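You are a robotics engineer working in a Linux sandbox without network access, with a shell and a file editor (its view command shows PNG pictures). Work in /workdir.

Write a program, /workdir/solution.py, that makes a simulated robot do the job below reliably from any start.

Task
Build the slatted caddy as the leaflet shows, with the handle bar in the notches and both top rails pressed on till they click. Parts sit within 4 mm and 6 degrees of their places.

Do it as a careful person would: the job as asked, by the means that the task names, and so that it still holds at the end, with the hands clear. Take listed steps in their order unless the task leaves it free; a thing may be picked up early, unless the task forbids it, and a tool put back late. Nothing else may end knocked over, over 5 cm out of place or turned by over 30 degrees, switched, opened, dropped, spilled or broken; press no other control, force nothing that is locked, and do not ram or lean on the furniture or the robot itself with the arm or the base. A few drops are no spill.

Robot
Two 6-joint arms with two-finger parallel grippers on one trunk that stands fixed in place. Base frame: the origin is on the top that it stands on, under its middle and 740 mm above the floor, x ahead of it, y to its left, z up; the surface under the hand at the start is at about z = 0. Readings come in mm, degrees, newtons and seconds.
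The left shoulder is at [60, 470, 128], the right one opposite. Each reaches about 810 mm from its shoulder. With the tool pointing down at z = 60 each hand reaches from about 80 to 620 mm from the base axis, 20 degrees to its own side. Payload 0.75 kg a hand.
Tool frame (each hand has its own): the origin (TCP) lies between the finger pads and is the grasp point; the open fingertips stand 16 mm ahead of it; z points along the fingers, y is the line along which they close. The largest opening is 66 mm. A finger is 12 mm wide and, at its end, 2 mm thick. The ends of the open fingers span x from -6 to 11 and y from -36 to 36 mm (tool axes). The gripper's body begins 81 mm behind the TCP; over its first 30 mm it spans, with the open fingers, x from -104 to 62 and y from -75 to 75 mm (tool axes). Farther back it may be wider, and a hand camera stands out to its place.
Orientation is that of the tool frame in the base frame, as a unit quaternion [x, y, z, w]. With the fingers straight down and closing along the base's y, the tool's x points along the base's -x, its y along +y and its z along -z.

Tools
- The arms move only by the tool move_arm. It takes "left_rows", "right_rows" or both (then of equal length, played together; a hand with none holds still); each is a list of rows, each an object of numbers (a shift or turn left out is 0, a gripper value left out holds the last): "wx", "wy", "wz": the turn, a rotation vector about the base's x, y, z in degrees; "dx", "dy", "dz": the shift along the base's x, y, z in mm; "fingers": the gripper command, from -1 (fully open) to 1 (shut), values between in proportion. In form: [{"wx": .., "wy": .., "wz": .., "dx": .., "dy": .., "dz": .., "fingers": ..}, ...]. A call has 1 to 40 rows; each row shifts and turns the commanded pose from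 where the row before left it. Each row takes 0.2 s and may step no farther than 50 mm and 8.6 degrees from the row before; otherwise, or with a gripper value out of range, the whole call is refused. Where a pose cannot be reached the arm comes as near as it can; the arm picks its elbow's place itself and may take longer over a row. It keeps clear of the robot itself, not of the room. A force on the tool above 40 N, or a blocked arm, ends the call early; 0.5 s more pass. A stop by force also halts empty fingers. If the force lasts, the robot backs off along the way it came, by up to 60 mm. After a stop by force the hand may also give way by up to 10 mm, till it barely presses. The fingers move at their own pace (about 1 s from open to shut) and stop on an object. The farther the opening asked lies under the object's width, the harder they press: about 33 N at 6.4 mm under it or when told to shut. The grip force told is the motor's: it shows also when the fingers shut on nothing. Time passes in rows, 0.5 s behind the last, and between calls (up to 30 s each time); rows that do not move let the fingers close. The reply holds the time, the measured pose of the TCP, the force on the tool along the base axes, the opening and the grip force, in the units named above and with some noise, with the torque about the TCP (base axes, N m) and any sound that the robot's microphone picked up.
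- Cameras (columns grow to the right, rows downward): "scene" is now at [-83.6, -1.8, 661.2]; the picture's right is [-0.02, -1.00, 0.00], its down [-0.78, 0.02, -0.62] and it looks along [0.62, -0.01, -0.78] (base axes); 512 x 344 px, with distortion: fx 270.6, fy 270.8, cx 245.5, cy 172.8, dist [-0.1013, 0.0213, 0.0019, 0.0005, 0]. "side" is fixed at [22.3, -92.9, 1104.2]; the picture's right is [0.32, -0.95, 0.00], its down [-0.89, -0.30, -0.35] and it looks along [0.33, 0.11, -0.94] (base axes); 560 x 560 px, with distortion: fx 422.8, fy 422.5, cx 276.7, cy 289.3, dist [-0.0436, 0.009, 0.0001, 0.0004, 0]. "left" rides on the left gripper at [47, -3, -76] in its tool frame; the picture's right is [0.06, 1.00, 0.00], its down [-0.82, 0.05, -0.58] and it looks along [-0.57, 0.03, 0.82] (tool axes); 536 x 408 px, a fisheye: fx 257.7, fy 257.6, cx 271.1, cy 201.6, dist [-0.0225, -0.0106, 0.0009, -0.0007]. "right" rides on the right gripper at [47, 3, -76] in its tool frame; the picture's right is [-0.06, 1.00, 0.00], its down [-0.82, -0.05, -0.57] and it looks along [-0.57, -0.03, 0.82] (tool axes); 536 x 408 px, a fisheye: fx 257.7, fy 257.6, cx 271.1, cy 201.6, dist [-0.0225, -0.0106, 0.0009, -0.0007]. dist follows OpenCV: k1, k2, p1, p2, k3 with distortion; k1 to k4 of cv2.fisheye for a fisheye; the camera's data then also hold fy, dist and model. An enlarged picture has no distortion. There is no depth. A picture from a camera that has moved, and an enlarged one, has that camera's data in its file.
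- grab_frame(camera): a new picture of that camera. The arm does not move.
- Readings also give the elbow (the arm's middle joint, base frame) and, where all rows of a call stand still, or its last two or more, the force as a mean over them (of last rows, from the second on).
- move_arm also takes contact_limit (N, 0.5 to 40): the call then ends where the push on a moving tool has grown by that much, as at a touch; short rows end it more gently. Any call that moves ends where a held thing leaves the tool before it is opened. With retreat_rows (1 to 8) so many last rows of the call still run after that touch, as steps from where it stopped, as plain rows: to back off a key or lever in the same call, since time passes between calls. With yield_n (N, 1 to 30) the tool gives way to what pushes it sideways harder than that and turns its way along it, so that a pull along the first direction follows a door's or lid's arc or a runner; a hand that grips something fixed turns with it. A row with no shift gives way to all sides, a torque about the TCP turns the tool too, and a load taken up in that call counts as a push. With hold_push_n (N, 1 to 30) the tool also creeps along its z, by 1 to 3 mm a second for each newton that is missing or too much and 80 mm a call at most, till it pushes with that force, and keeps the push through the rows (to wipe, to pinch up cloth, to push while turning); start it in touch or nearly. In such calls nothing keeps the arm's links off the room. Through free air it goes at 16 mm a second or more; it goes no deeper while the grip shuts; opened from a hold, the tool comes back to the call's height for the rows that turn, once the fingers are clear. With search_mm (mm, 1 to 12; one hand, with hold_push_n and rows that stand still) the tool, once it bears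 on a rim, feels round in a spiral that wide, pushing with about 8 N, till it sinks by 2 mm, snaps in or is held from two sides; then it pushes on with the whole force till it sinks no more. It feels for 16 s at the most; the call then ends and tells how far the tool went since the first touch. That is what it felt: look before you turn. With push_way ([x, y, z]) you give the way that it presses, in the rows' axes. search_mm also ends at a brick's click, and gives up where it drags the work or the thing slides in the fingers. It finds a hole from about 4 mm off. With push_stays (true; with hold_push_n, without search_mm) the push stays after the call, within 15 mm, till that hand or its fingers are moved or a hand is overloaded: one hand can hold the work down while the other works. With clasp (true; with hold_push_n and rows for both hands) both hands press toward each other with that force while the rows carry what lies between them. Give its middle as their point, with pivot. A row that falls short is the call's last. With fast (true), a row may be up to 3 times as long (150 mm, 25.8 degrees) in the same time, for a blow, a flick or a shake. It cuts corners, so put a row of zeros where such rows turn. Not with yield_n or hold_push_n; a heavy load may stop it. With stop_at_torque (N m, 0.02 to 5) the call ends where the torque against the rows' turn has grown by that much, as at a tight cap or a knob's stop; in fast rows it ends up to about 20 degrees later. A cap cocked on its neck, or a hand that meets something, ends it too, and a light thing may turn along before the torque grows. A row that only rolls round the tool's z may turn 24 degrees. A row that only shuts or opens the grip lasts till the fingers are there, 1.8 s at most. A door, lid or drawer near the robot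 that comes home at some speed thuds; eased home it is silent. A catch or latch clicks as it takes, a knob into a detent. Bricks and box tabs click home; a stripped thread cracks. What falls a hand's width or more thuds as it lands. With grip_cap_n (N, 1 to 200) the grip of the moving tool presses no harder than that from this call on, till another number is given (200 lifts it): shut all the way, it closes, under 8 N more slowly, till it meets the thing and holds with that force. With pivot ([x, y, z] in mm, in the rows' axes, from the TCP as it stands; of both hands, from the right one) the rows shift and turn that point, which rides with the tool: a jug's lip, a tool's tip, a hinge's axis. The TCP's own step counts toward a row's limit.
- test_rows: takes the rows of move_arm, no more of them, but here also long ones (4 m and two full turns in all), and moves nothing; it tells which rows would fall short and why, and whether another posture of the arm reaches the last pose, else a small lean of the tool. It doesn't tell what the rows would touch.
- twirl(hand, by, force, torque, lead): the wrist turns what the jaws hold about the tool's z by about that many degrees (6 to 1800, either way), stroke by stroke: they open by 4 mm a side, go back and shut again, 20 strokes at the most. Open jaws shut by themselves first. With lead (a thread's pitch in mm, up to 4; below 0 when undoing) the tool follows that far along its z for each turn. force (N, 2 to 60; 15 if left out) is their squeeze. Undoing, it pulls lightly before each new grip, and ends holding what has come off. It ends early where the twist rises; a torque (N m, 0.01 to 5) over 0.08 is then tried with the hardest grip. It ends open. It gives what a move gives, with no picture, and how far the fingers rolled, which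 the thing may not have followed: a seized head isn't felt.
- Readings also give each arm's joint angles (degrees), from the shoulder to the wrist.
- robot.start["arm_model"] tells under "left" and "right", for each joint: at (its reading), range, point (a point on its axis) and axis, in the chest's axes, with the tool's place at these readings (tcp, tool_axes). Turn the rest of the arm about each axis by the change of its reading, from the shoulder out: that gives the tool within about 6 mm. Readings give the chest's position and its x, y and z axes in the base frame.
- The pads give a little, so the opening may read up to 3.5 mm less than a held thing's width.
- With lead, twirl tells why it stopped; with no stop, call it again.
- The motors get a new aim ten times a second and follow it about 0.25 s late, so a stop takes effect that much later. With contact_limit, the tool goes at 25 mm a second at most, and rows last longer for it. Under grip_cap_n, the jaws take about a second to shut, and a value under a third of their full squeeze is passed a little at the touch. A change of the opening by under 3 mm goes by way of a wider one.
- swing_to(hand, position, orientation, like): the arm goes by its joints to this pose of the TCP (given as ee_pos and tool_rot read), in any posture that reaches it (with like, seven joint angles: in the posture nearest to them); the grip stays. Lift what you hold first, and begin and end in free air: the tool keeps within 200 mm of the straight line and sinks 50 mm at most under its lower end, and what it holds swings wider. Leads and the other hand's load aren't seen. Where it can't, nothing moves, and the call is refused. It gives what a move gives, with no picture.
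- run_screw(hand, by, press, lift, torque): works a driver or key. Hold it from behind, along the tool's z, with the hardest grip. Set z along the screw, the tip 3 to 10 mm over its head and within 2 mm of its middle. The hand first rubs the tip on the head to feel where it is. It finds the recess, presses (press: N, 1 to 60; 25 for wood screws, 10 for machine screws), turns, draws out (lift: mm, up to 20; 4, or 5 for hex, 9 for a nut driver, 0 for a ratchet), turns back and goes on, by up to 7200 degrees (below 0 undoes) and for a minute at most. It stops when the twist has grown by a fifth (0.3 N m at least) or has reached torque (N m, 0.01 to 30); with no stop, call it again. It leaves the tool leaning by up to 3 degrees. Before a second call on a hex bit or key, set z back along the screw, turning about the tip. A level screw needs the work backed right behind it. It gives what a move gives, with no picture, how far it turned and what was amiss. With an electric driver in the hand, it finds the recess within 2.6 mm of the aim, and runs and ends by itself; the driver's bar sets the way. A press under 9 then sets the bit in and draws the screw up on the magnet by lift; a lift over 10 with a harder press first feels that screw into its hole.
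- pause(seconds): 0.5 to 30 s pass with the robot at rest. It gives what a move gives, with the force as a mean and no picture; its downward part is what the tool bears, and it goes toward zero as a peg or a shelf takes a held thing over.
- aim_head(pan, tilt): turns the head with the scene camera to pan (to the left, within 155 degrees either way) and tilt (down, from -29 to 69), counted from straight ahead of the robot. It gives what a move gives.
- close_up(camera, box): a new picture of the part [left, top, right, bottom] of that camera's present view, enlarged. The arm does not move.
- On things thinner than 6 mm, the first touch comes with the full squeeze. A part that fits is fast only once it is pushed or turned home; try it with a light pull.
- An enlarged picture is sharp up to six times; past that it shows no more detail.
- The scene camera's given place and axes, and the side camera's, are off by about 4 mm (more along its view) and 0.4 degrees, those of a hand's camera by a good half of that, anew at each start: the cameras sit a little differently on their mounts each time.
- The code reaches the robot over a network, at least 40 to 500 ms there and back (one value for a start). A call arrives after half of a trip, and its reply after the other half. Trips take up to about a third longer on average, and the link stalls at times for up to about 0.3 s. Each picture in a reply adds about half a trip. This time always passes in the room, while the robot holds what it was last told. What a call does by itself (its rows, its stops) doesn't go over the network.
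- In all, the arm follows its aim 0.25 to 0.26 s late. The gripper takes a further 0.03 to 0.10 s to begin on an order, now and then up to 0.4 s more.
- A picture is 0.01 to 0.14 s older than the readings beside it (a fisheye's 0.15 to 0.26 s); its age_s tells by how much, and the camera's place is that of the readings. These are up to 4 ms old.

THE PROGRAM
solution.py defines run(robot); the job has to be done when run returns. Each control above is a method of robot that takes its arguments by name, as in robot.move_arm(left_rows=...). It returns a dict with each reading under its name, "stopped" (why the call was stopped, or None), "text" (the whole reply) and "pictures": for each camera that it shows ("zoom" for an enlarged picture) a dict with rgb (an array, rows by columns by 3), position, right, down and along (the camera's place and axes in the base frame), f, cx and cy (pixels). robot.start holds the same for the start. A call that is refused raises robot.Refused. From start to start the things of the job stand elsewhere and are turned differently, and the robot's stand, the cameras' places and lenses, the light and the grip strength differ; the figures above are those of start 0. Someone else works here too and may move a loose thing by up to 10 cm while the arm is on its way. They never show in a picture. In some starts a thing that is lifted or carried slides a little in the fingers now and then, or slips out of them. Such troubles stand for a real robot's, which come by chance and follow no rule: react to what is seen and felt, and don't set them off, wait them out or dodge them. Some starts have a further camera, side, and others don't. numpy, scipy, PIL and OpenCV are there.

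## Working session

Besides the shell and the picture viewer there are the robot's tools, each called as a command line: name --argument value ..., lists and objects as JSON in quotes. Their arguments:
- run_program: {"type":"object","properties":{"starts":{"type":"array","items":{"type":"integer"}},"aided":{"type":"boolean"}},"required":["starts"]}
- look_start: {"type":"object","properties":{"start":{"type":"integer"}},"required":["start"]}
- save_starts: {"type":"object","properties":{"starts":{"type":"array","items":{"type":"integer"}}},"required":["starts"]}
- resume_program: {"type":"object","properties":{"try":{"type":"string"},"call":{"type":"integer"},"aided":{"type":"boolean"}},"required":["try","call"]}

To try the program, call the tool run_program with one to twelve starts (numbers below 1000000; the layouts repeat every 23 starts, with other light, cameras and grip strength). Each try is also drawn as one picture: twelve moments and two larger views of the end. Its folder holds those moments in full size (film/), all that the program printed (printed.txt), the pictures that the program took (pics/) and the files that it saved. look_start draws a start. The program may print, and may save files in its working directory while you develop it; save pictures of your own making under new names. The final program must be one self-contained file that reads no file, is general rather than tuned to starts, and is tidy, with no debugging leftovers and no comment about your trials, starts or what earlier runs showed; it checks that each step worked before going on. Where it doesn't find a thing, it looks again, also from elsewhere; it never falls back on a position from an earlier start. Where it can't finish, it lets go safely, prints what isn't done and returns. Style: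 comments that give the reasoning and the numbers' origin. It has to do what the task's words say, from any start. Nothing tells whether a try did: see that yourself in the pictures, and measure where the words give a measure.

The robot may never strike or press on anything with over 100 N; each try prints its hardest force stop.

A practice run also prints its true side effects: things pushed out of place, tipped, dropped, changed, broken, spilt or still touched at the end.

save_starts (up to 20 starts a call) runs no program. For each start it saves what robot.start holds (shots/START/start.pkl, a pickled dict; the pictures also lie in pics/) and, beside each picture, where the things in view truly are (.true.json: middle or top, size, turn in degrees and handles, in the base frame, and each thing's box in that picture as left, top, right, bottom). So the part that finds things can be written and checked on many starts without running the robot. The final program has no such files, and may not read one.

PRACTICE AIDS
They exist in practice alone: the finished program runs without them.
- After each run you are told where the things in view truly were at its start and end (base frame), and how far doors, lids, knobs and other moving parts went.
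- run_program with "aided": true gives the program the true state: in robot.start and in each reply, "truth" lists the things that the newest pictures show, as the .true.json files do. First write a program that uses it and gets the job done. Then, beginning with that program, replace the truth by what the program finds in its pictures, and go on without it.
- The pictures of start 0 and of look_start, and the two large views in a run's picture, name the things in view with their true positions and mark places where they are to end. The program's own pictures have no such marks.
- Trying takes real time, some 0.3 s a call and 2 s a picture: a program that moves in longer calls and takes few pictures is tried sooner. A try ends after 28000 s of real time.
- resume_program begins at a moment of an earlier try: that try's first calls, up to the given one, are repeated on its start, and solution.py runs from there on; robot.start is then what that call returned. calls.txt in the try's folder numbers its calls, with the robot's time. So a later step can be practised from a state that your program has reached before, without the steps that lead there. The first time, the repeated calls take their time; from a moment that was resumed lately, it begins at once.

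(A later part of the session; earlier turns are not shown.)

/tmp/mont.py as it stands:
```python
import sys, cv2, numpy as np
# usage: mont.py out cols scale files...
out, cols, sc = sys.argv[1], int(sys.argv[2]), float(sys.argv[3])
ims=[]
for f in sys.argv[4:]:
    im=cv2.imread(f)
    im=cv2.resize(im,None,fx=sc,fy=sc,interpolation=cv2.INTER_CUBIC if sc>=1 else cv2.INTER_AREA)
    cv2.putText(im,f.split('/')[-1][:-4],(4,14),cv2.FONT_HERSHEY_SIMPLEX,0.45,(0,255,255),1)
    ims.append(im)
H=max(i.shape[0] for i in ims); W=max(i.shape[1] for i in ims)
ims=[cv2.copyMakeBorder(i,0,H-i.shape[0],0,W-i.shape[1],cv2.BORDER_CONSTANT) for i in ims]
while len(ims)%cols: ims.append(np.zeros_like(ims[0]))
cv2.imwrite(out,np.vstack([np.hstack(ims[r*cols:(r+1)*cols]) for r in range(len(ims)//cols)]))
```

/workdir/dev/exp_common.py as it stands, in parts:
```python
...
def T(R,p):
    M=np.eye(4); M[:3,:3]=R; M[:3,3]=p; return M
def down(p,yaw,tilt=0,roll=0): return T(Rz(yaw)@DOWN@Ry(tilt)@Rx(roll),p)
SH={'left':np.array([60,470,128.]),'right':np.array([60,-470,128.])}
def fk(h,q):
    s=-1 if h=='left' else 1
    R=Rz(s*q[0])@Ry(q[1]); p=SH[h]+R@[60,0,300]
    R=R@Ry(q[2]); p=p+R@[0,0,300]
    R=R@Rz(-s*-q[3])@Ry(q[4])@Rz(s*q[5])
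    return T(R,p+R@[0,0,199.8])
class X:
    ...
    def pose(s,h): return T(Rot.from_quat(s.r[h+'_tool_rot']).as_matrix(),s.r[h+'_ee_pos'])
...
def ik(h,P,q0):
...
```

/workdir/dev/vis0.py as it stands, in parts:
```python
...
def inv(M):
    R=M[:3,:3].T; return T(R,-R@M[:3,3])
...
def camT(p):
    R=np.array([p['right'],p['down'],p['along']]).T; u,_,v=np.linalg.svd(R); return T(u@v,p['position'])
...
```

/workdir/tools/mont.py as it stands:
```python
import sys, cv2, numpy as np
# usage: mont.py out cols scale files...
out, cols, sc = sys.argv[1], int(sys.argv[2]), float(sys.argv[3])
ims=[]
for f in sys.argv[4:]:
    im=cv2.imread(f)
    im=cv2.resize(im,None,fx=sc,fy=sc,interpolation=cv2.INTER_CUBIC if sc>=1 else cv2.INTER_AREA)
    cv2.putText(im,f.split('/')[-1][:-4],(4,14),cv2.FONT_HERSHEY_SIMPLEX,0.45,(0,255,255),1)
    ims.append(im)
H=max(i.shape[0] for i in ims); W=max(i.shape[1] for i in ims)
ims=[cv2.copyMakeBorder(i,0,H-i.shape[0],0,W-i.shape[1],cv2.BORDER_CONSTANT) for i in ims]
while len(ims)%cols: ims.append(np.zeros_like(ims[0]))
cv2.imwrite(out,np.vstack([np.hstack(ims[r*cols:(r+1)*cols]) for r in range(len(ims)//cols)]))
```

View /tmp/m1.png

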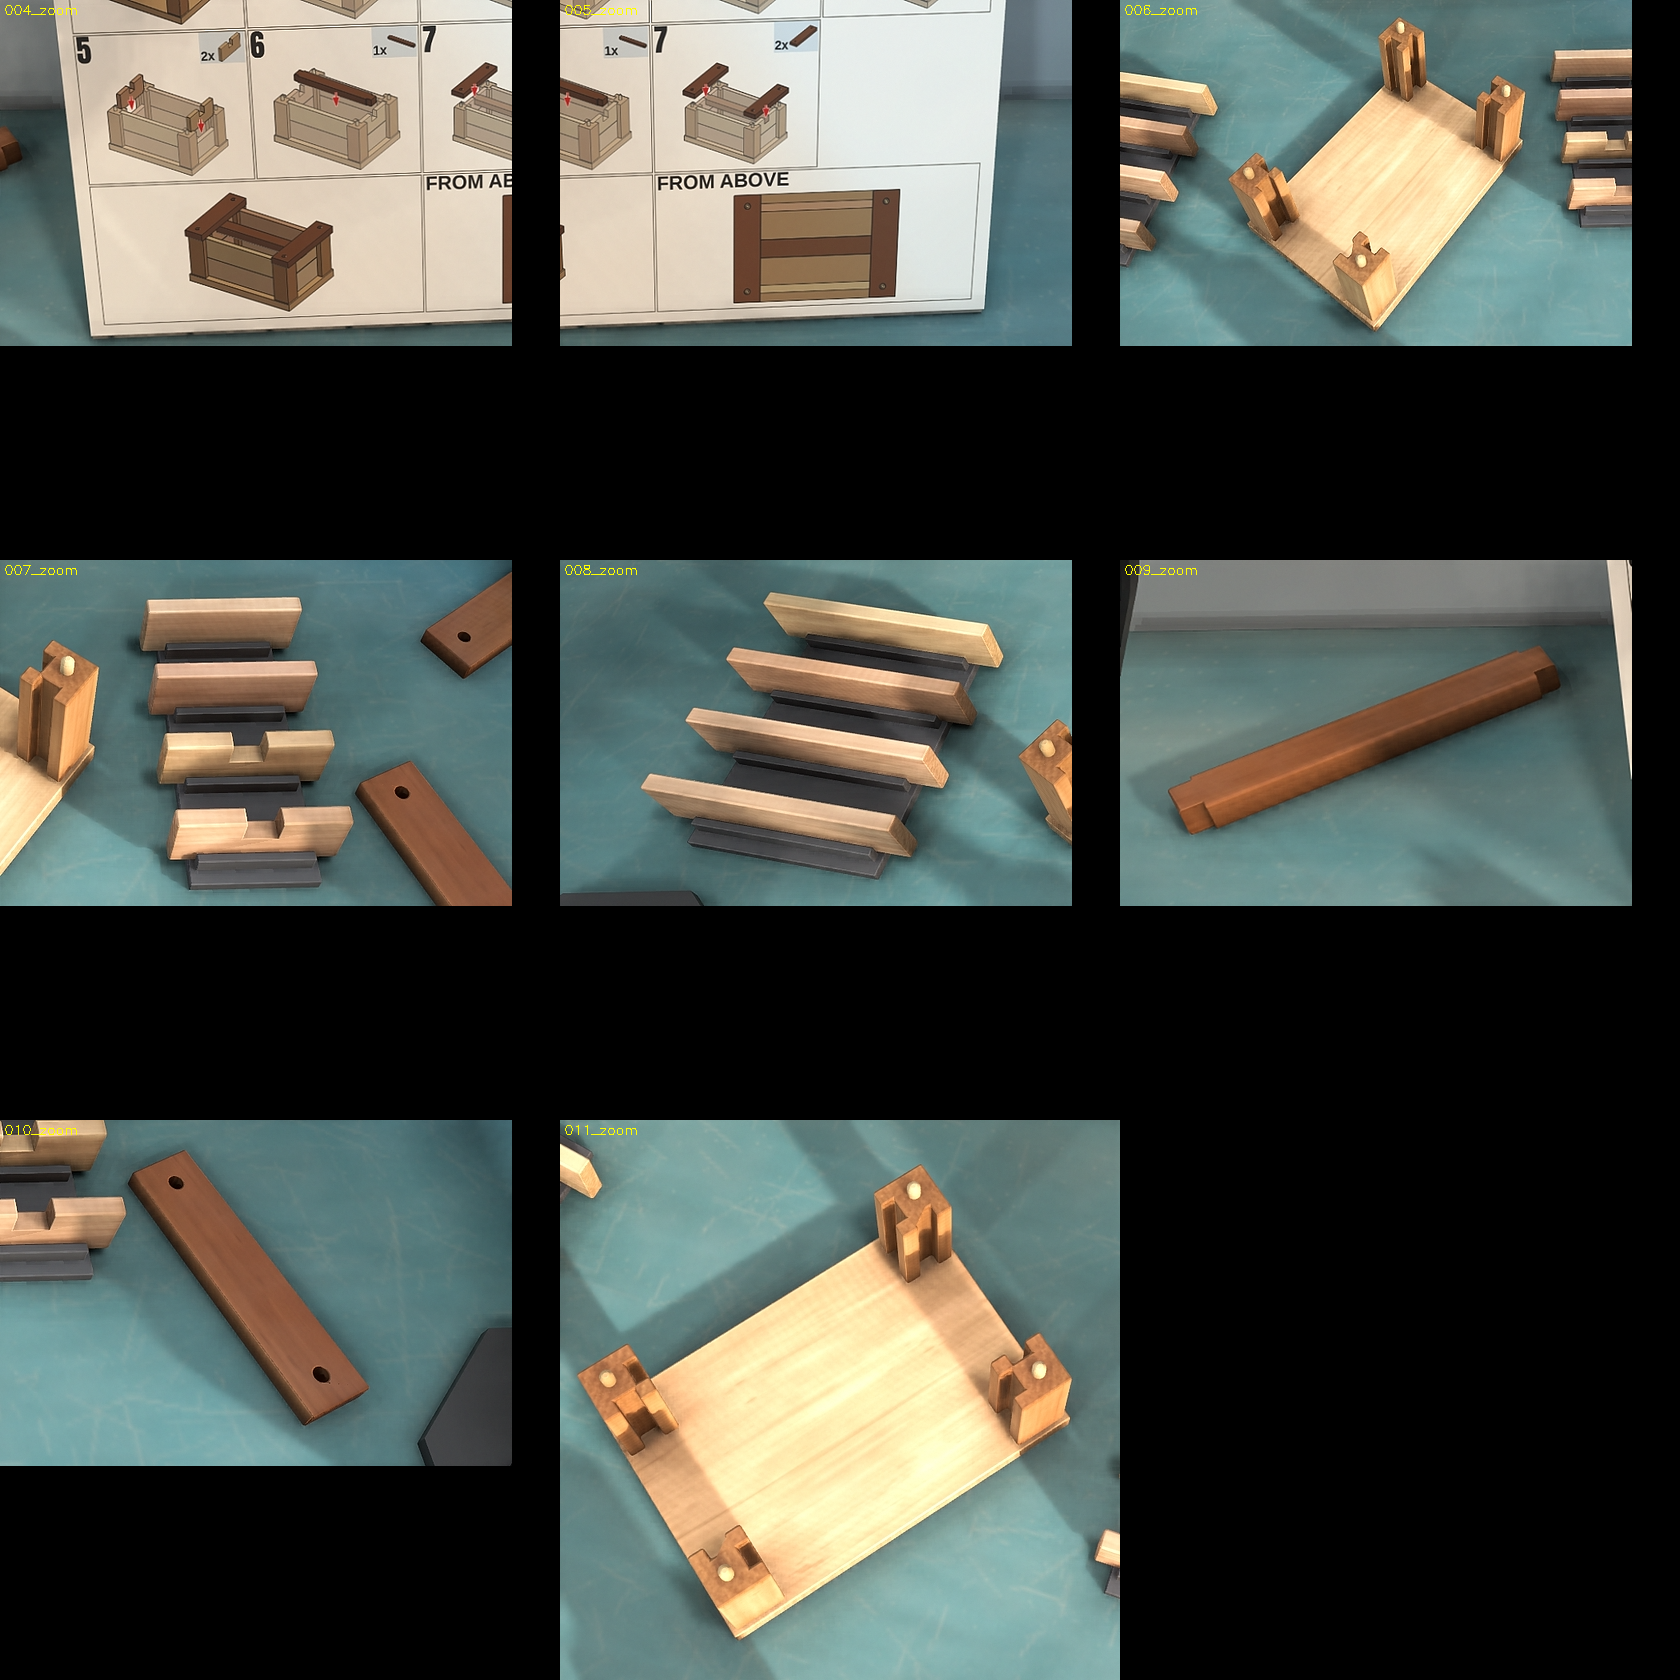

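```bash
cd /workdir && cat > /tmp/a.py <<'E'
import sys; sys.path.insert(0,'dev')
import pickle, numpy as np, cv2, json
from vis0 import *
np.set_printoptions(precision=5,suppress=True)
L=pickle.load(open('runs/009_start0/log.pkl','rb'))
for e in L:
    if e[0]=='pic':
        p=e[3]; print(e[1],e[2],{k:(v if k!='rgb' else v.shape) for k,v in p.items()}); print(e[4].keys()); print(e[4]['text']); break
s=pickle.load(open('shots/0/start.pkl','rb')); print(s.keys()); print({k:(v if k!='rgb' else v.shape) for k,v in s['pictures']['left'].items()})
print(s['arm_model']['left'])
E
python /tmp/a.py; head -30 runs/009_start0/calls.txt; cat runs/009_start0/pics/024_zoom.json
```

```text
scene front {'position': array([-83.6,  -1.8, 661.2]), 'right': array([-0.0226, -0.9997,  0.    ]), 'down': array([-0.7819,  0.0176, -0.6231]), 'along': array([ 0.623 , -0.0141, -0.7821]), 'f': 631.4, 'cx': 470.5, 'cy': 226.4, 'age_s': 0.102, 'rgb': (346, 512, 3)}
dict_keys(['stopped', 'text', 'time', 'left_ee_pos', 'left_tool_rot', 'left_force', 'left_ft_torque', 'left_opening', 'left_gripper_force', 'left_joint angles', 'left_elbow', 'right_ee_pos', 'right_tool_rot', 'right_force', 'right_ft_torque', 'right_opening', 'right_gripper_force', 'right_joint angles', 'right_elbow', "left joints allow a turn about the tool's z of", 'chest position', 'chest axes', 'head pan, tilt', 'pictures'])
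time: 7.8
left_ee_pos: [187.4, 121.2, 282.0]
left_tool_rot: [-0.196, 0.911, -0.078, -0.354]
left_force: [0.3, 0.2, 0.9]
left_ft_torque: [0.01, -0.03, -0.03]
left_opening: 65.9
left_gripper_force: 0.1
left_joint angles: [49.5, 4.9, 0.0, 83.7, 41.6, 101.8, 78.7]
left_elbow: [113.9, 405.1, 421.7]
right_ee_pos: [395.1, -470.0, 202.7]
right_tool_rot: [0.002, 1.0, -0.001, -0.009]
right_force: [-0.8, 0.0, -0.4]
right_ft_torque: [0.02, -0.02, 0.01]
right_opening: 66.0
right_gripper_force: 0.0
right_joint angles: [0.0, -3.7, 0.0, 99.2, -0.1, 85.6, 0.2]
right_elbow: [98.7, -469.5, 431.4]
left joints allow a turn about the tool's z of: [250.0, -90.0]
chest position: [-0.0, 0.0, 128.0]
chest axes: [[1.0, 0.0, 0.0], [0.0, 1.0, 0.0], [0.0, 0.0, 1.0]]
head pan, tilt: [-1.3, 51.5]
dict_keys(['stopped', 'text', 'time', 'left_ee_pos', 'left_tool_rot', 'left_force', 'left_ft_torque', 'left_opening', 'left_gripper_force', 'left_joint angles', 'left_elbow', 'right_ee_pos', 'right_tool_rot', 'right_force', 'right_ft_torque', 'right_opening', 'right_gripper_force', 'right_joint angles', 'right_elbow', 'chest position', 'chest axes', 'head pan, tilt', 'pictures', 'arm_model'])
{'position': array([277.5, 303.7, 384. ]), 'right': array([-0.0584,  0.9983,  0.0099]), 'down': array([0.8252, 0.0426, 0.5632]), 'along': array([ 0.5618,  0.0411, -0.8262]), 'f': 257.7, 'cx': 271.1, 'cy': 201.6, 'fy': 257.6, 'dist': array([-0.0225, -0.0106,  0.0009, -0.0007]), 'model': 'fisheye', 'age_s': 0.199, 'rgb': (408, 536, 3)}
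{'at': [31.85, -6.94, 0.0, 82.61, -0.04, 105.45, 31.75], 'range': [[-175.0, 175.0], [-104.0, 70.0], [0.0, 0.0], [2.0, 178.0], [-175.0, 175.0], [-105.0, 126.0], [-175.0, 175.0]], 'point': [[60.0, 470.0, -48.0], [60.0, 470.0, 0.0], [60.0, 470.0, 0.0], [79.4, 457.9, 305.0], [244.0, 355.7, 354.5], [326.3, 304.5, 379.3], [324.6, 305.7, 274.6]], 'axis': [[0.0, 0.0, -1.0], [0.5277, 0.8494, 0.0], [0.0, 0.0, 0.0], [0.5277, 0.8494, 0.0], [-0.823, 0.5113, -0.2475], [0.5276, 0.8495, 0.0007], [0.0163, -0.0109, 0.9998]], 'slides': [False, False, False, False, False, False, False], 'tcp': [323.1, 306.7, 179.6], 'tool_axes': [[-0.9999, 0.0007, 0.0155], [0.0009, 0.9999, 0.0109], [-0.0155, 0.0109, -0.9998]]}
1 0.2 s test_rows
2 0.5 s test_rows
3 0.7 s test_rows
4 1.0 s test_rows
5 1.2 s test_rows
6 1.5 s test_rows
7 1.8 s test_rows
8 2.0 s test_rows
9 2.3 s test_rows
10 2.5 s test_rows
11 2.8 s test_rows
12 3.0 s test_rows
13 3.3 s test_rows
14 3.6 s test_rows
15 3.8 s test_rows
16 4.1 s test_rows
17 4.3 s test_rows
18 4.6 s test_rows
19 4.8 s test_rows
20 5.1 s test_rows
21 5.4 s test_rows
22 7.8 s move_arm
23 8.1 s close_up
24 8.4 s close_up
25 10.1 s move_arm
26 10.4 s close_up
27 10.8 s close_up
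28 12.5 s move_arm
29 15.8 s move_arm
30 16.1 s close_up
{"position": [-83.6, -1.8, 661.2], "right": [-0.0226, -0.9997, 0.0], "down": [-0.7819, 0.0176, -0.6231], "along": [0.623, -0.0141, -0.7821], "f": 631.4, "cx": 470.5, "cy": 226.4, "age_s": 0.102}
```

```bash
cd /workdir && python tools/mont.py /tmp/m1.png 5 0.75 $(for i in $(seq 0 24); do echo shots/$i/pics/000_scene.png; done)
```

```text
(no output)
```

View /tmp/m1.png

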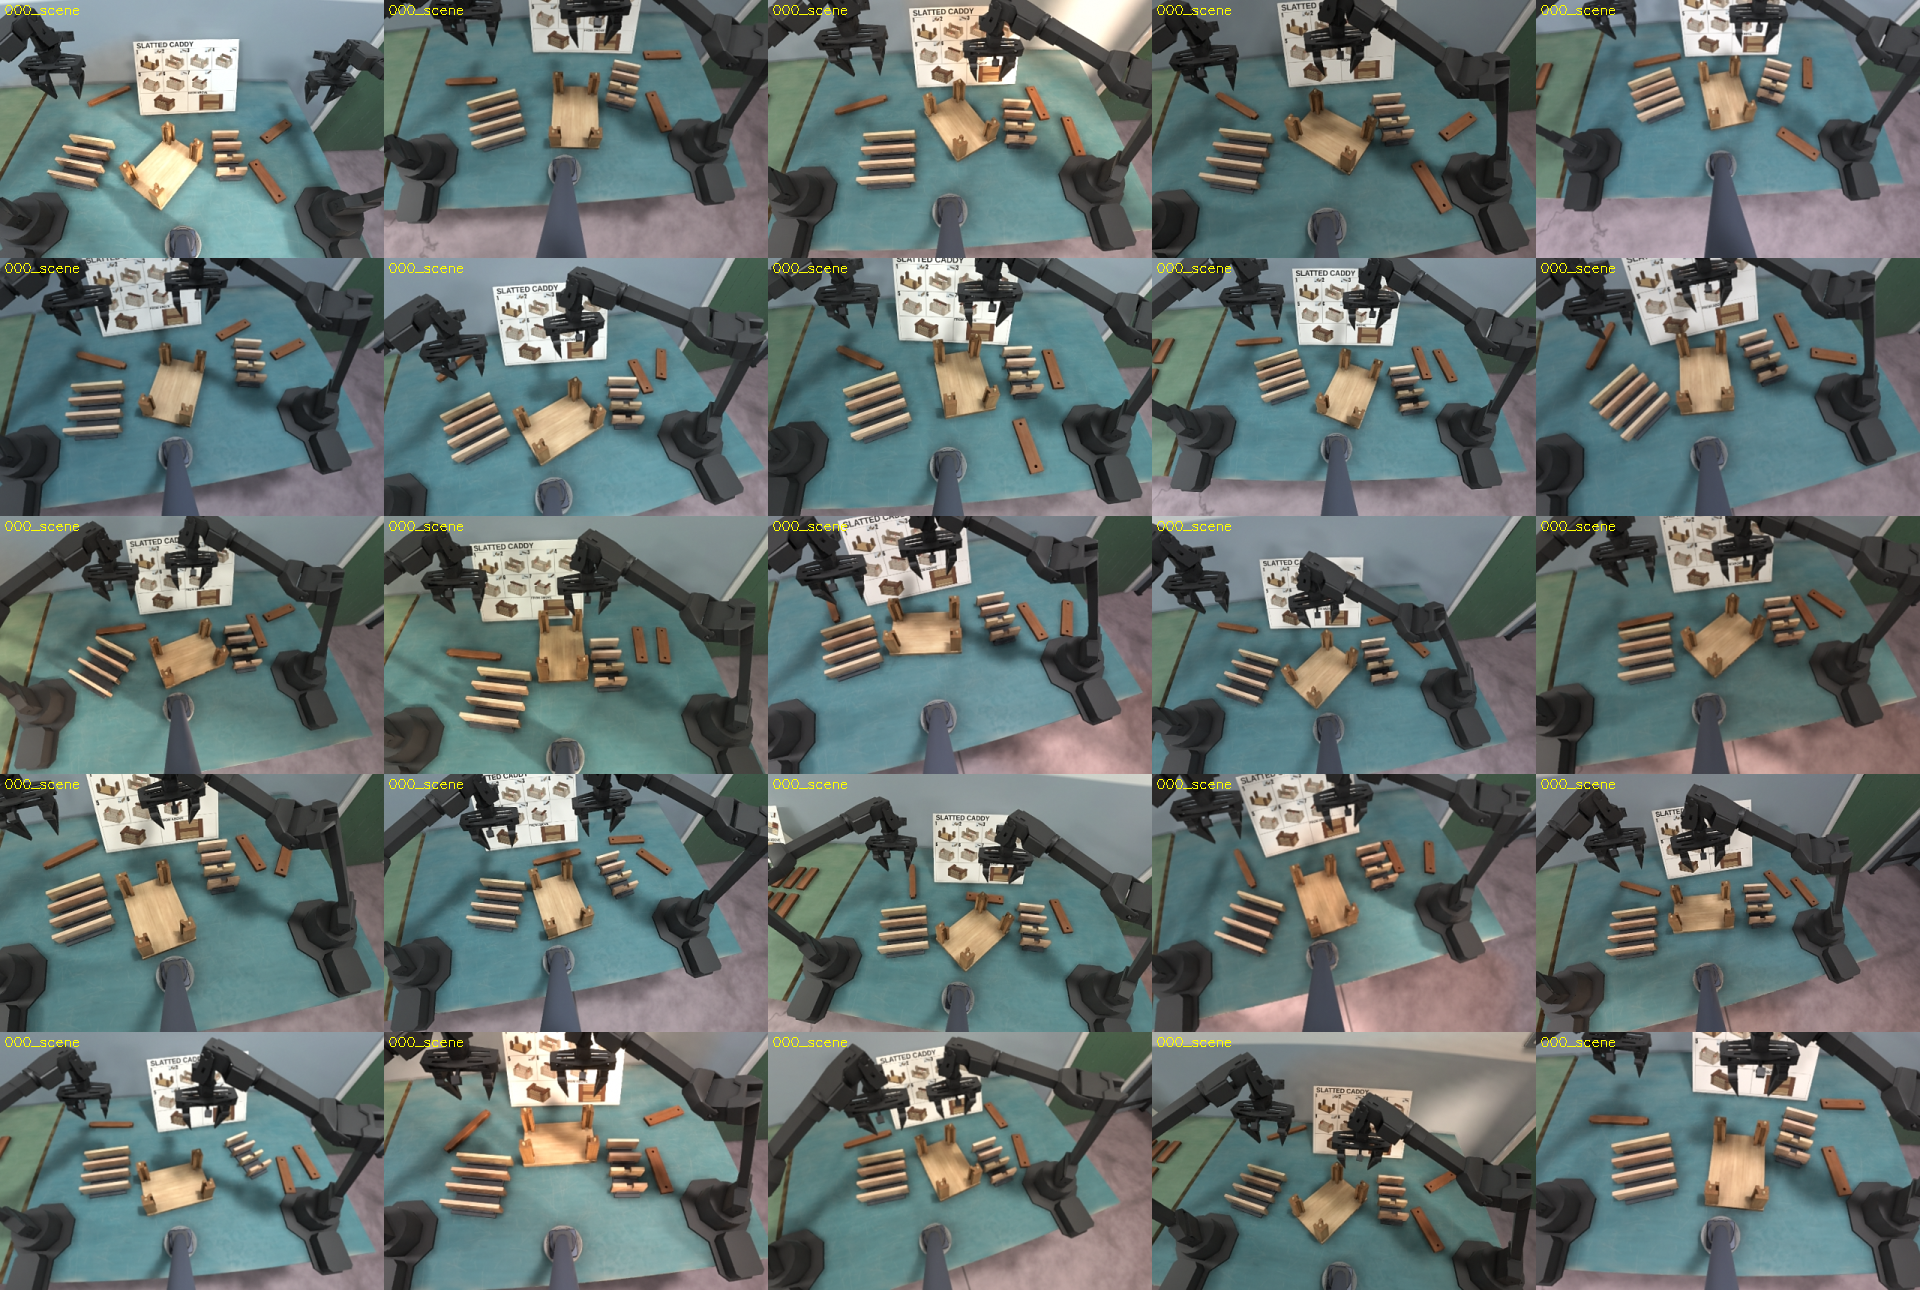

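```bash
cd /workdir && cat > /tmp/a.py <<'E'
import sys; sys.path.insert(0,'dev')
import pickle, numpy as np, cv2, json
from vis0 import *
np.set_printoptions(precision=3,suppress=True)
L=pickle.load(open('runs/009_start0/log.pkl','rb'))
for e in L:
    if e[0]=='pic' and e[1]!='scene':
        p=e[3]; h=e[1]; r=e[4]; Tt=T(Rot.from_quat(r[h+'_tool_rot']).as_matrix(),r[h+'_ee_pos']); M=inv(Tt)@camT(p)
        print(e[1],e[2],p['f'],p['cx'],p['cy'],p['rgb'].shape,M[:3,3],M[:3,2],M[:3,0])
rows=[]
for run in ('005','006','009'):
    L=pickle.load(open(f'runs/{run}_start0/log.pkl','rb')); last={}
    for e in L:
        if e[0]=='go':
            h,P,r=e[1:]; q=np.delete(r[h+'_joint angles'],2); qc=ik(h,P,q)
            if h in last: rows.append(np.r_[q,qc-q,qc-last[h]])
            last[h]=qc
R=np.array(rows); R=R[np.abs(R[:,6:12]).max(1)<4]; print(len(R))
q=np.radians(R[:,:6]); a=np.sin(q[:,1]+.197); b=np.sin(q[:,1]+q[:,2])
for j in range(6):
    k=np.abs(R[:,12+j])>3; A=np.c_[np.sign(R[:,12+j]),np.ones(len(R)),a,b][k]
    c=np.linalg.lstsq(A,R[k,6+j],rcond=None)[0]; print(j,k.sum(),c,np.std(A@c-R[k,6+j]))
E
python /tmp/a.py
```

```text
left open 125.0 267.8 267.8 (536, 536, 3) [ 46.671  -2.749 -75.093] [-0.571  0.033  0.82 ] [0.06  0.998 0.002]
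left shut 125.0 267.8 267.8 (536, 536, 3) [ 46.808  -2.439 -75.476] [-0.574  0.033  0.818] [0.058 0.998 0.001]
left bar 255.0 270.9 402.8 (536, 536, 3) [ 46.203  -2.089 -75.36 ] [-0.575  0.033  0.817] [0.06  0.998 0.002]
left bar 255.0 270.9 402.8 (536, 536, 3) [ 47.646  -2.142 -75.518] [-0.575  0.033  0.817] [0.058 0.998 0.001]
left long 255.0 270.9 402.8 (536, 536, 3) [ 47.483  -2.483 -75.691] [-0.574  0.035  0.818] [0.063 0.998 0.001]
left long 255.0 270.9 402.8 (536, 536, 3) [ 47.791  -2.806 -75.59 ] [-0.575  0.034  0.818] [ 0.058  0.998 -0.001]
right rail 255.0 270.9 402.8 (536, 536, 3) [ 47.761   3.066 -74.83 ] [-0.572 -0.032  0.819] [-0.057  0.998 -0.   ]
right rail 255.0 270.9 402.8 (536, 536, 3) [ 47.318   2.306 -75.414] [-0.571 -0.04   0.82 ] [-0.063  0.998  0.005]
right short 255.0 270.9 402.8 (536, 536, 3) [ 47.497   2.541 -75.162] [-0.573 -0.031  0.819] [-0.056  0.998 -0.001]
right short 255.0 270.9 402.8 (536, 536, 3) [ 47.086   2.334 -75.532] [-0.575 -0.036  0.817] [-0.062  0.998  0.001]
96
0 32 [ 0.245 -1.542 -0.193  1.7  ] 0.4934156990440376
1 40 [ 0.65   4.522 -1.22  -4.4  ] 0.38577035143404814
2 59 [ 0.52  -2.704 -0.565  2.436] 0.5760835031934917
3 13 [  0.178  14.119   0.104 -14.148] 0.27490446263002216
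4 41 [ 0.157 -0.742  0.81   0.557] 0.5143960122614848
5 46 [ 0.15   6.615 -0.168 -6.54 ] 0.48180989911873634
```

```bash
cd /workdir && wc runs/00[78]_start0/printed.txt && head -c 7000 runs/007_start0/printed.txt; python - <<'E'
import json,glob
print(sorted({t['foot_top_z'][0] for f in glob.glob('shots/*/pics/000_scene.true.json') for t in json.load(open(f))['things']}))
print(sorted({t['name'] for f in glob.glob('shots/*/pics/*.true.json') for t in json.load(open(f))['things']}))
import numpy as np
A=np.array([[j['f'],*j['position']] for j in (json.load(open(f)) for f in glob.glob('shots/*/pics/000_scene.json'))]); print(A.min(0),A.max(0))
A=np.array([[j['f'],j['cx'],j['cy']] for j in (json.load(open(f)) for f in glob.glob('shots/*/pics/000_left.json'))]); print(A.min(0),A.max(0))
E
```

```text
 11  43 339 runs/007_start0/printed.txt
  0   0   0 runs/008_start0/printed.txt
 11  43 339 total
time: 4.0
left_ee_pos: [221.9, 11.3, 166.8]
left_tool_rot: [0.001, 1.0, 0.005, 0.001]
left_force: [1.3, -0.9, 0.7]
left_ft_torque: [0.05, -0.02, -0.06]
left_opening: 65.9
left_gripper_force: 0.0
left_joint angles: [70.7, 26.8, 0.0, 63.7, -0.2, 90.0, 70.5]
left_elbow: [122.2, 292.6, 369.8]
right_ee_p
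[70.82 26.38 63.68  0.   89.94 70.82]
[0.0, 8.0]
['caddy base', 'handle bar', 'leaflet', 'long side slat', 'notched end slat', 'plain end slat', 'slat holder', 'top rail']
[ 229.1 -104.1  -21.9  641.1] [306.9 -82.7   8.7 663.2]
[257.7 271.1 201.6] [257.7 271.1 201.6]
```

```bash
cd /workdir && cat > solution.py <<'E'
import sys; sys.path.insert(0,'/workdir/dev')
from exp_common import *
def sw(x,h,q):
    P=fk(h,q)
    x.r=x.robot.swing_to(hand=h,position=P[:3,3].tolist(),orientation=Rot.from_matrix(P[:3,:3]).as_quat().tolist(),like=[float(v) for v in np.insert(q,2,0)]); x.cmd[h]=P
def run(robot):
    x=X(robot); st=int(os.getcwd().split('start')[-1]); out={'start':robot.start}
    park=np.array([-25,-25,105,0,100,0.])
    for h in SH: sw(x,h,park)
    x.r=robot.aim_head(pan=0,tilt=58); out['r']=x.r
    out['raw']=robot.grab_frame(camera='scene'); H,W=out['raw']['pictures']['scene']['rgb'].shape[:2]
    out['all']=robot.close_up(camera='scene',box=[0,0,W-1,H-1])
    print(x.r['left_ee_pos'],list(out['all'].keys()),{k:v for k,v in out['all']['pictures']['zoom'].items() if k!='rgb'})
    out['left']=robot.close_up(camera='left',box=[110,0,430,260])
    if st<103:
        rng=np.random.default_rng(st); D=[]; S=[]
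        def to(q):
            rows={}
            for h in SH:
                n=int(np.ceil(max(1,np.abs(q[h]-cur[h]).max()/3.5)))
                rows[h]=n
            n=max(rows.values())
            x.r=robot.move_arm(**{h+'_rows':x.rows(h,[fk(h,cur[h]+(q[h]-cur[h])*k/n) for k in range(1,n+1)]) for h in SH})
            if x.r['stopped']: print(x.r['stopped'])
            o=[(cur[h].copy(),q[h].copy(),ik(h,x.pose(h),x.q(h)),x.r['time']) for h in SH]; cur.update(q); return o
        cur={h:park.copy() for h in SH}
        def rand(h,rad=None):
            a=rng.uniform(10,45); r=rad or rng.uniform(280,540); s=-1 if h=='left' else 1
            p=SH[h]*[1,1,0]+[r*np.cos(np.radians(a)),s*r*np.sin(np.radians(a)),rng.uniform(175,200)]
            if p[0]>440: a=45; p[:2]=SH[h][:2]+[r*.707,s*r*.707]
            return ik(h,down(p,s*a+rng.uniform(-30,30),rng.uniform(-12,12),rng.uniform(-8,8)),[a,10,85,0,85,0])
        for i in range(14):
            o=to({h:rand(h) for h in SH}); x.r=robot.pause(seconds=1.5); D.append((o,[ik(h,x.pose(h),x.q(h)) for h in SH]))
        q0={h:rand(h,500) for h in SH}; to({h:q0[h]+3 for h in SH}); S.append(to(q0))
        for k in list(range(1,11))+[9,8,7,6,5,4,3,2,1,0,-1,-2]: S.append(to({h:q0[h]+k*np.array([.1,.2,.2,.1,.1,.1]) for h in SH}))
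        out['D']=D; out['S']=S
    pickle.dump(out,open('log.pkl','wb'))
E
```

```text
(no output)
```

run_program --starts '[100,101,102,103]' --aided true

```text
start 100: the program crashed; ended at 97 s after 36 calls; force stops 0; side effects: none; picture: runs/010_start100/film.png
truly, at the start (base frame, mm): caddy base middle [213.0, -52.0, 59.0], turned -24.0 degrees; long side slat middle [208.0, 185.0, 31.0], turned -69.0 degrees; plain end slat middle [299.0, -261.0, 31.0], turned -82.0 degrees; long side slat middle [257.0, 203.0, 31.0], turned -69.0 degrees; plain end slat middle [247.0, -268.0, 31.0], turned -82.0 degrees; long side slat middle [305.0, 221.0, 31.0], turned -69.0 degrees; notched end slat middle [196.0, -275.0, 31.0], turned -82.0 degrees; long side slat middle [354.0, 240.0, 31.0], turned -69.0 degrees; notched end slat middle [144.0, -281.0, 31.0], turned -82.0 degrees; handle bar middle [473.0, 349.0, 9.0], turned 94.0 degrees; top rail middle [353.0, -368.0, 8.0], turned -86.0 degrees; top rail middle [339.0, -469.0, 8.0], turned -80.0 degrees; slat holder middle [281.0, 212.0, 10.0], turned -69.0 degrees; leaflet middle [544.0, -49.0, 133.0], turned -91.0 degrees; slat holder middle [222.0, -271.0, 10.0], turned -82.0 degrees
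truly, at the end (base frame, mm): caddy base middle [213.0, -52.0, 59.0], turned -24.0 degrees; long side slat middle [208.0, 185.0, 31.0], turned -69.0 degrees; plain end slat middle [299.0, -261.0, 31.0], turned -82.0 degrees; long side slat middle [257.0, 203.0, 31.0], turned -69.0 degrees; plain end slat middle [247.0, -268.0, 31.0], turned -82.0 degrees; long side slat middle [305.0, 221.0, 31.0], turned -69.0 degrees; notched end slat middle [196.0, -275.0, 31.0], turned -82.0 degrees; long side slat middle [354.0, 240.0, 31.0], turned -69.0 degrees; notched end slat middle [144.0, -281.0, 31.0], turned -82.0 degrees; handle bar middle [473.0, 349.0, 9.0], turned 94.0 degrees; top rail middle [353.0, -368.0, 8.0], turned -86.0 degrees; top rail middle [339.0, -469.0, 8.0], turned -80.0 degrees; slat holder middle [281.0, 212.0, 10.0], turned -69.0 degrees; slat holder middle [222.0, -271.0, 10.0], turned -82.0 degrees; leaflet middle [544.0, -49.0, 133.0], turned -91.0 degrees
[263.9, 563.5, 274.0] ['stopped', 'text', '0.90 times; it has an f, cx and cy of its own', 'truth', 'pictures'] {'position': array([-90.5,  -0.1, 652.8]), 'right': array([-0., -1.,  0.]), 'down': array([-0.85,  0.  , -0.53]), 'along': array([ 0.53, -0.  , -0.85]), 'f': 266.9, 'cx': 245.3, 'cy': 175.4, 'age_s': 0.018}
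Traceback (most recent call last):
  File "solution.py", line 34, in run
    q0={h:rand(h,500) for h in SH}; to({h:q0[h]+3 for h in SH}); S.append(to(q0))
                                                                          ~~^^^^
  File "solution.py", line 23, in to
    x.r=robot.move_arm(**{h+'_rows':x.rows(h,[fk(h,cur[h]+(q[h]-cur[h])*k/n) for k in range(1,n+1)]) for h in SH})
        ~~~~~~~~~~~~~~^^^^^^^^^^^^^^^^^^^^^^^^^^^^^^^^^^^^^^^^^^^^^^^^^^^^^^^^^^^^^^^^^^^^^^^^^^^^^^^^^^^^^^^^^^^^
Refused: row 1 steps farther than a row can; nothing moved

start 101: the program crashed; ended at 94 s after 36 calls; force stops 0; side effects: none; picture: runs/010_start101/film.png
truly, at the start (base frame, mm): caddy base middle [248.0, -36.0, 59.0], turned 173.0 degrees; long side slat middle [151.0, 159.0, 31.0], turned -53.0 degrees; plain end slat middle [359.0, -230.0, 31.0], turned -82.0 degrees; long side slat middle [192.0, 191.0, 31.0], turned -53.0 degrees; plain end slat middle [307.0, -237.0, 31.0], turned -82.0 degrees; long side slat middle [234.0, 222.0, 31.0], turned -53.0 degrees; notched end slat middle [256.0, -244.0, 31.0], turned -82.0 degrees; long side slat middle [275.0, 253.0, 31.0], turned -53.0 degrees; notched end slat middle [204.0, -251.0, 31.0], turned -82.0 degrees; handle bar middle [477.0, 315.0, 9.0], turned -24.0 degrees; top rail middle [381.0, -372.0, 8.0], turned -89.0 degrees; top rail middle [234.0, -500.0, 8.0], turned -23.0 degrees; leaflet middle [539.0, -72.0, 133.0], turned -86.0 degrees; slat holder middle [213.0, 206.0, 10.0], turned -53.0 degrees; slat holder middle [281.0, -241.0, 10.0], turned -82.0 degrees
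truly, at the end (base frame, mm): caddy base middle [248.0, -36.0, 59.0], turned 173.0 degrees; long side slat middle [151.0, 159.0, 31.0], turned -53.0 degrees; plain end slat middle [359.0, -230.0, 31.0], turned -82.0 degrees; long side slat middle [192.0, 191.0, 31.0], turned -53.0 degrees; plain end slat middle [307.0, -237.0, 31.0], turned -82.0 degrees; long side slat middle [234.0, 222.0, 31.0], turned -53.0 degrees; notched end slat middle [256.0, -244.0, 31.0], turned -82.0 degrees; long side slat middle [275.0, 253.0, 31.0], turned -53.0 degrees; notched end slat middle [204.0, -251.0, 31.0], turned -82.0 degrees; handle bar middle [477.0, 315.0, 9.0], turned -24.0 degrees; top rail middle [381.0, -372.0, 8.0], turned -89.0 degrees; top rail middle [234.0, -500.0, 8.0], turned -23.0 degrees; leaflet middle [539.0, -72.0, 133.0], turned -86.0 degrees; slat holder middle [281.0, -241.0, 10.0], turned -82.0 degrees; slat holder middle [213.0, 206.0, 10.0], turned -53.0 degrees
[263.4, 564.1, 273.7] ['stopped', 'text', '0.88 times; it has an f, cx and cy of its own', 'truth', 'pictures'] {'position': array([-90.5,  -0. , 652.7]), 'right': array([-0., -1.,  0.]), 'down': array([-0.85,  0.  , -0.53]), 'along': array([ 0.53, -0.  , -0.85]), 'f': 213.4, 'cx': 246.1, 'cy': 175.7, 'age_s': 0.026}
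Traceback (most recent call last):
  File "solution.py", line 34, in run
    q0={h:rand(h,500) for h in SH}; to({h:q0[h]+3 for h in SH}); S.append(to(q0))
                                                                          ~~^^^^
  File "solution.py", line 23, in to
    x.r=robot.move_arm(**{h+'_rows':x.rows(h,[fk(h,cur[h]+(q[h]-cur[h])*k/n) for k in range(1,n+1)]) for h in SH})
        ~~~~~~~~~~~~~~^^^^^^^^^^^^^^^^^^^^^^^^^^^^^^^^^^^^^^^^^^^^^^^^^^^^^^^^^^^^^^^^^^^^^^^^^^^^^^^^^^^^^^^^^^^^
Refused: row 1 steps farther than a row can; nothing moved

start 102: the program crashed; ended at 88 s after 36 calls; force stops 0; side effects: none; picture: runs/010_start102/film.png
truly, at the start (base frame, mm): caddy base middle [187.0, -56.0, 59.0], turned 106.0 degrees; long side slat middle [123.0, 305.0, 31.0], turned -124.0 degrees; plain end slat middle [278.0, -270.0, 31.0], turned -90.0 degrees; long side slat middle [166.0, 276.0, 31.0], turned -124.0 degrees; plain end slat middle [226.0, -270.0, 31.0], turned -90.0 degrees; long side slat middle [209.0, 247.0, 31.0], turned -124.0 degrees; notched end slat middle [174.0, -270.0, 31.0], turned -90.0 degrees; long side slat middle [252.0, 218.0, 31.0], turned -124.0 degrees; notched end slat middle [122.0, -270.0, 31.0], turned -90.0 degrees; handle bar middle [352.0, 205.0, 9.0], turned -89.0 degrees; top rail middle [276.0, -365.0, 8.0], turned -88.0 degrees; top rail middle [355.0, -504.0, 8.0], turned -163.0 degrees; leaflet middle [519.0, -85.0, 133.0], turned -90.0 degrees; slat holder middle [187.0, 261.0, 10.0], turned -124.0 degrees; slat holder middle [200.0, -270.0, 10.0], turned -90.0 degrees
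truly, at the end (base frame, mm): caddy base middle [187.0, -56.0, 59.0], turned 106.0 degrees; long side slat middle [123.0, 305.0, 31.0], turned -124.0 degrees; plain end slat middle [278.0, -270.0, 31.0], turned -90.0 degrees; long side slat middle [166.0, 276.0, 31.0], turned -124.0 degrees; plain end slat middle [226.0, -270.0, 31.0], turned -90.0 degrees; long side slat middle [209.0, 247.0, 31.0], turned -124.0 degrees; notched end slat middle [174.0, -270.0, 31.0], turned -90.0 degrees; long side slat middle [252.0, 218.0, 31.0], turned -124.0 degrees; notched end slat middle [122.0, -270.0, 31.0], turned -90.0 degrees; handle bar middle [352.0, 205.0, 9.0], turned -89.0 degrees; top rail middle [276.0, -365.0, 8.0], turned -88.0 degrees; top rail middle [355.0, -504.0, 8.0], turned -163.0 degrees; leaflet middle [519.0, -85.0, 133.0], turned -90.0 degrees; slat holder middle [187.0, 261.0, 10.0], turned -124.0 degrees; slat holder middle [200.0, -270.0, 10.0], turned -90.0 degrees
[264.3, 564.0, 273.5] ['stopped', 'text', '0.90 times; it has an f, cx and cy of its own', 'truth', 'pictures'] {'position': array([-90.4,   0.1, 652.9]), 'right': array([ 0., -1.,  0.]), 'down': array([-0.85, -0.  , -0.53]), 'along': array([ 0.53,  0.  , -0.85]), 'f': 263.8, 'cx': 245.4, 'cy': 175.4, 'age_s': 0.042}
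Traceback (most recent call last):
  File "solution.py", line 34, in run
    q0={h:rand(h,500) for h in SH}; to({h:q0[h]+3 for h in SH}); S.append(to(q0))
                                                                          ~~^^^^
  File "solution.py", line 23, in to
    x.r=robot.move_arm(**{h+'_rows':x.rows(h,[fk(h,cur[h]+(q[h]-cur[h])*k/n) for k in range(1,n+1)]) for h in SH})
        ~~~~~~~~~~~~~~^^^^^^^^^^^^^^^^^^^^^^^^^^^^^^^^^^^^^^^^^^^^^^^^^^^^^^^^^^^^^^^^^^^^^^^^^^^^^^^^^^^^^^^^^^^^
Refused: row 1 steps farther than a row can; nothing moved

start 103: the program ran to its end; ended at 9 s after 6 calls; force stops 0; side effects: none; picture: runs/010_start103/film.png
truly, at the start (base frame, mm): caddy base middle [358.0, -3.0, 59.0], turned 0.0 degrees; long side slat middle [109.0, 215.0, 31.0], turned -99.0 degrees; plain end slat middle [373.0, -156.0, 31.0], turned -91.0 degrees; long side slat middle [161.0, 207.0, 31.0], turned -99.0 degrees; plain end slat middle [321.0, -156.0, 31.0], turned -91.0 degrees; long side slat middle [212.0, 199.0, 31.0], turned -99.0 degrees; notched end slat middle [269.0, -155.0, 31.0], turned -91.0 degrees; long side slat middle [263.0, 191.0, 31.0], turned -99.0 degrees; notched end slat middle [217.0, -155.0, 31.0], turned -91.0 degrees; handle bar middle [360.0, 323.0, 9.0], turned 81.0 degrees; top rail middle [379.0, -297.0, 8.0], turned -97.0 degrees; top rail middle [371.0, -388.0, 8.0], turned -102.0 degrees; slat holder middle [295.0, -156.0, 10.0], turned -91.0 degrees; slat holder middle [186.0, 203.0, 10.0], turned -99.0 degrees; leaflet middle [624.0, 113.0, 133.0], turned -90.0 degrees
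truly, at the end (base frame, mm): caddy base middle [358.0, -3.0, 59.0], turned 0.0 degrees; long side slat middle [109.0, 215.0, 31.0], turned -99.0 degrees; plain end slat middle [373.0, -156.0, 31.0], turned -91.0 degrees; long side slat middle [161.0, 207.0, 31.0], turned -99.0 degrees; plain end slat middle [321.0, -156.0, 31.0], turned -91.0 degrees; long side slat middle [212.0, 199.0, 31.0], turned -99.0 degrees; notched end slat middle [269.0, -155.0, 31.0], turned -91.0 degrees; long side slat middle [263.0, 191.0, 31.0], turned -99.0 degrees; notched end slat middle [217.0, -155.0, 31.0], turned -91.0 degrees; handle bar middle [360.0, 323.0, 9.0], turned 81.0 degrees; top rail middle [379.0, -297.0, 8.0], turned -97.0 degrees; top rail middle [371.0, -388.0, 8.0], turned -102.0 degrees
[263.7, 563.5, 274.0] ['stopped', 'text', '0.91 times; it has an f, cx and cy of its own', 'truth', 'pictures'] {'position': array([-90.5,  -0.1, 652.7]), 'right': array([-0., -1.,  0.]), 'down': array([-0.85,  0.  , -0.53]), 'along': array([ 0.53, -0.  , -0.85]), 'f': 275.8, 'cx': 245.3, 'cy': 175.4, 'age_s': 0.047}
```

```bash
cd /workdir && sed -i 's/np.abs(q\[h\]-cur\[h\]).max()\/3.5/np.abs(q[h]-cur[h]).sum()\/5/' solution.py && sed -i 's/n=max(rows.values())/n=min(40,max(rows.values()))/; s/^    print(x.r.*$//' solution.py && echo ok
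```

```text
ok
```

run_program --starts '[100,101]' --aided true

```text
start 100: the program ran to its end; ended at 154 s after 58 calls; force stops 0; side effects: none; picture: runs/011_start100/film.png
truly, at the start (base frame, mm): caddy base middle [213.0, -52.0, 59.0], turned -24.0 degrees; long side slat middle [208.0, 185.0, 31.0], turned -69.0 degrees; plain end slat middle [299.0, -261.0, 31.0], turned -82.0 degrees; long side slat middle [257.0, 203.0, 31.0], turned -69.0 degrees; plain end slat middle [247.0, -268.0, 31.0], turned -82.0 degrees; long side slat middle [305.0, 221.0, 31.0], turned -69.0 degrees; notched end slat middle [196.0, -275.0, 31.0], turned -82.0 degrees; long side slat middle [354.0, 240.0, 31.0], turned -69.0 degrees; notched end slat middle [144.0, -281.0, 31.0], turned -82.0 degrees; handle bar middle [473.0, 349.0, 9.0], turned 94.0 degrees; top rail middle [353.0, -368.0, 8.0], turned -86.0 degrees; top rail middle [339.0, -469.0, 8.0], turned -80.0 degrees; slat holder middle [281.0, 212.0, 10.0], turned -69.0 degrees; leaflet middle [544.0, -49.0, 133.0], turned -91.0 degrees; slat holder middle [222.0, -271.0, 10.0], turned -82.0 degrees
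truly, at the end (base frame, mm): caddy base middle [213.0, -52.0, 59.0], turned -24.0 degrees; long side slat middle [208.0, 185.0, 31.0], turned -69.0 degrees; plain end slat middle [299.0, -261.0, 31.0], turned -82.0 degrees; long side slat middle [257.0, 203.0, 31.0], turned -69.0 degrees; plain end slat middle [247.0, -268.0, 31.0], turned -82.0 degrees; long side slat middle [305.0, 221.0, 31.0], turned -69.0 degrees; notched end slat middle [196.0, -275.0, 31.0], turned -82.0 degrees; long side slat middle [354.0, 240.0, 31.0], turned -69.0 degrees; notched end slat middle [144.0, -281.0, 31.0], turned -82.0 degrees; handle bar middle [473.0, 349.0, 9.0], turned 94.0 degrees; top rail middle [353.0, -368.0, 8.0], turned -86.0 degrees; top rail middle [339.0, -469.0, 8.0], turned -80.0 degrees; slat holder middle [281.0, 212.0, 10.0], turned -69.0 degrees; slat holder middle [222.0, -271.0, 10.0], turned -82.0 degrees; leaflet middle [544.0, -49.0, 133.0], turned -91.0 degrees

start 101: the program ran to its end; ended at 155 s after 58 calls; force stops 0; side effects: none; picture: runs/011_start101/film.png
truly, at the start (base frame, mm): caddy base middle [248.0, -36.0, 59.0], turned 173.0 degrees; long side slat middle [151.0, 159.0, 31.0], turned -53.0 degrees; plain end slat middle [359.0, -230.0, 31.0], turned -82.0 degrees; long side slat middle [192.0, 191.0, 31.0], turned -53.0 degrees; plain end slat middle [307.0, -237.0, 31.0], turned -82.0 degrees; long side slat middle [234.0, 222.0, 31.0], turned -53.0 degrees; notched end slat middle [256.0, -244.0, 31.0], turned -82.0 degrees; long side slat middle [275.0, 253.0, 31.0], turned -53.0 degrees; notched end slat middle [204.0, -251.0, 31.0], turned -82.0 degrees; handle bar middle [477.0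, 315.0, 9.0], turned -24.0 degrees; top rail middle [381.0, -372.0, 8.0], turned -89.0 degrees; top rail middle [234.0, -500.0, 8.0], turned -23.0 degrees; leaflet middle [539.0, -72.0, 133.0], turned -86.0 degrees; slat holder middle [213.0, 206.0, 10.0], turned -53.0 degrees; slat holder middle [281.0, -241.0, 10.0], turned -82.0 degrees
truly, at the end (base frame, mm): caddy base middle [248.0, -36.0, 59.0], turned 173.0 degrees; long side slat middle [151.0, 159.0, 31.0], turned -53.0 degrees; plain end slat middle [359.0, -230.0, 31.0], turned -82.0 degrees; long side slat middle [192.0, 191.0, 31.0], turned -53.0 degrees; plain end slat middle [307.0, -237.0, 31.0], turned -82.0 degrees; long side slat middle [234.0, 222.0, 31.0], turned -53.0 degrees; notched end slat middle [256.0, -244.0, 31.0], turned -82.0 degrees; long side slat middle [275.0, 253.0, 31.0], turned -53.0 degrees; notched end slat middle [204.0, -251.0, 31.0], turned -82.0 degrees; handle bar middle [477.0, 315.0, 9.0], turned -24.0 degrees; top rail middle [381.0, -372.0, 8.0], turned -89.0 degrees; top rail middle [234.0, -500.0, 8.0], turned -23.0 degrees; leaflet middle [539.0, -72.0, 133.0], turned -86.0 degrees; slat holder middle [281.0, -241.0, 10.0], turned -82.0 degrees; slat holder middle [213.0, 206.0, 10.0], turned -53.0 degrees
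```

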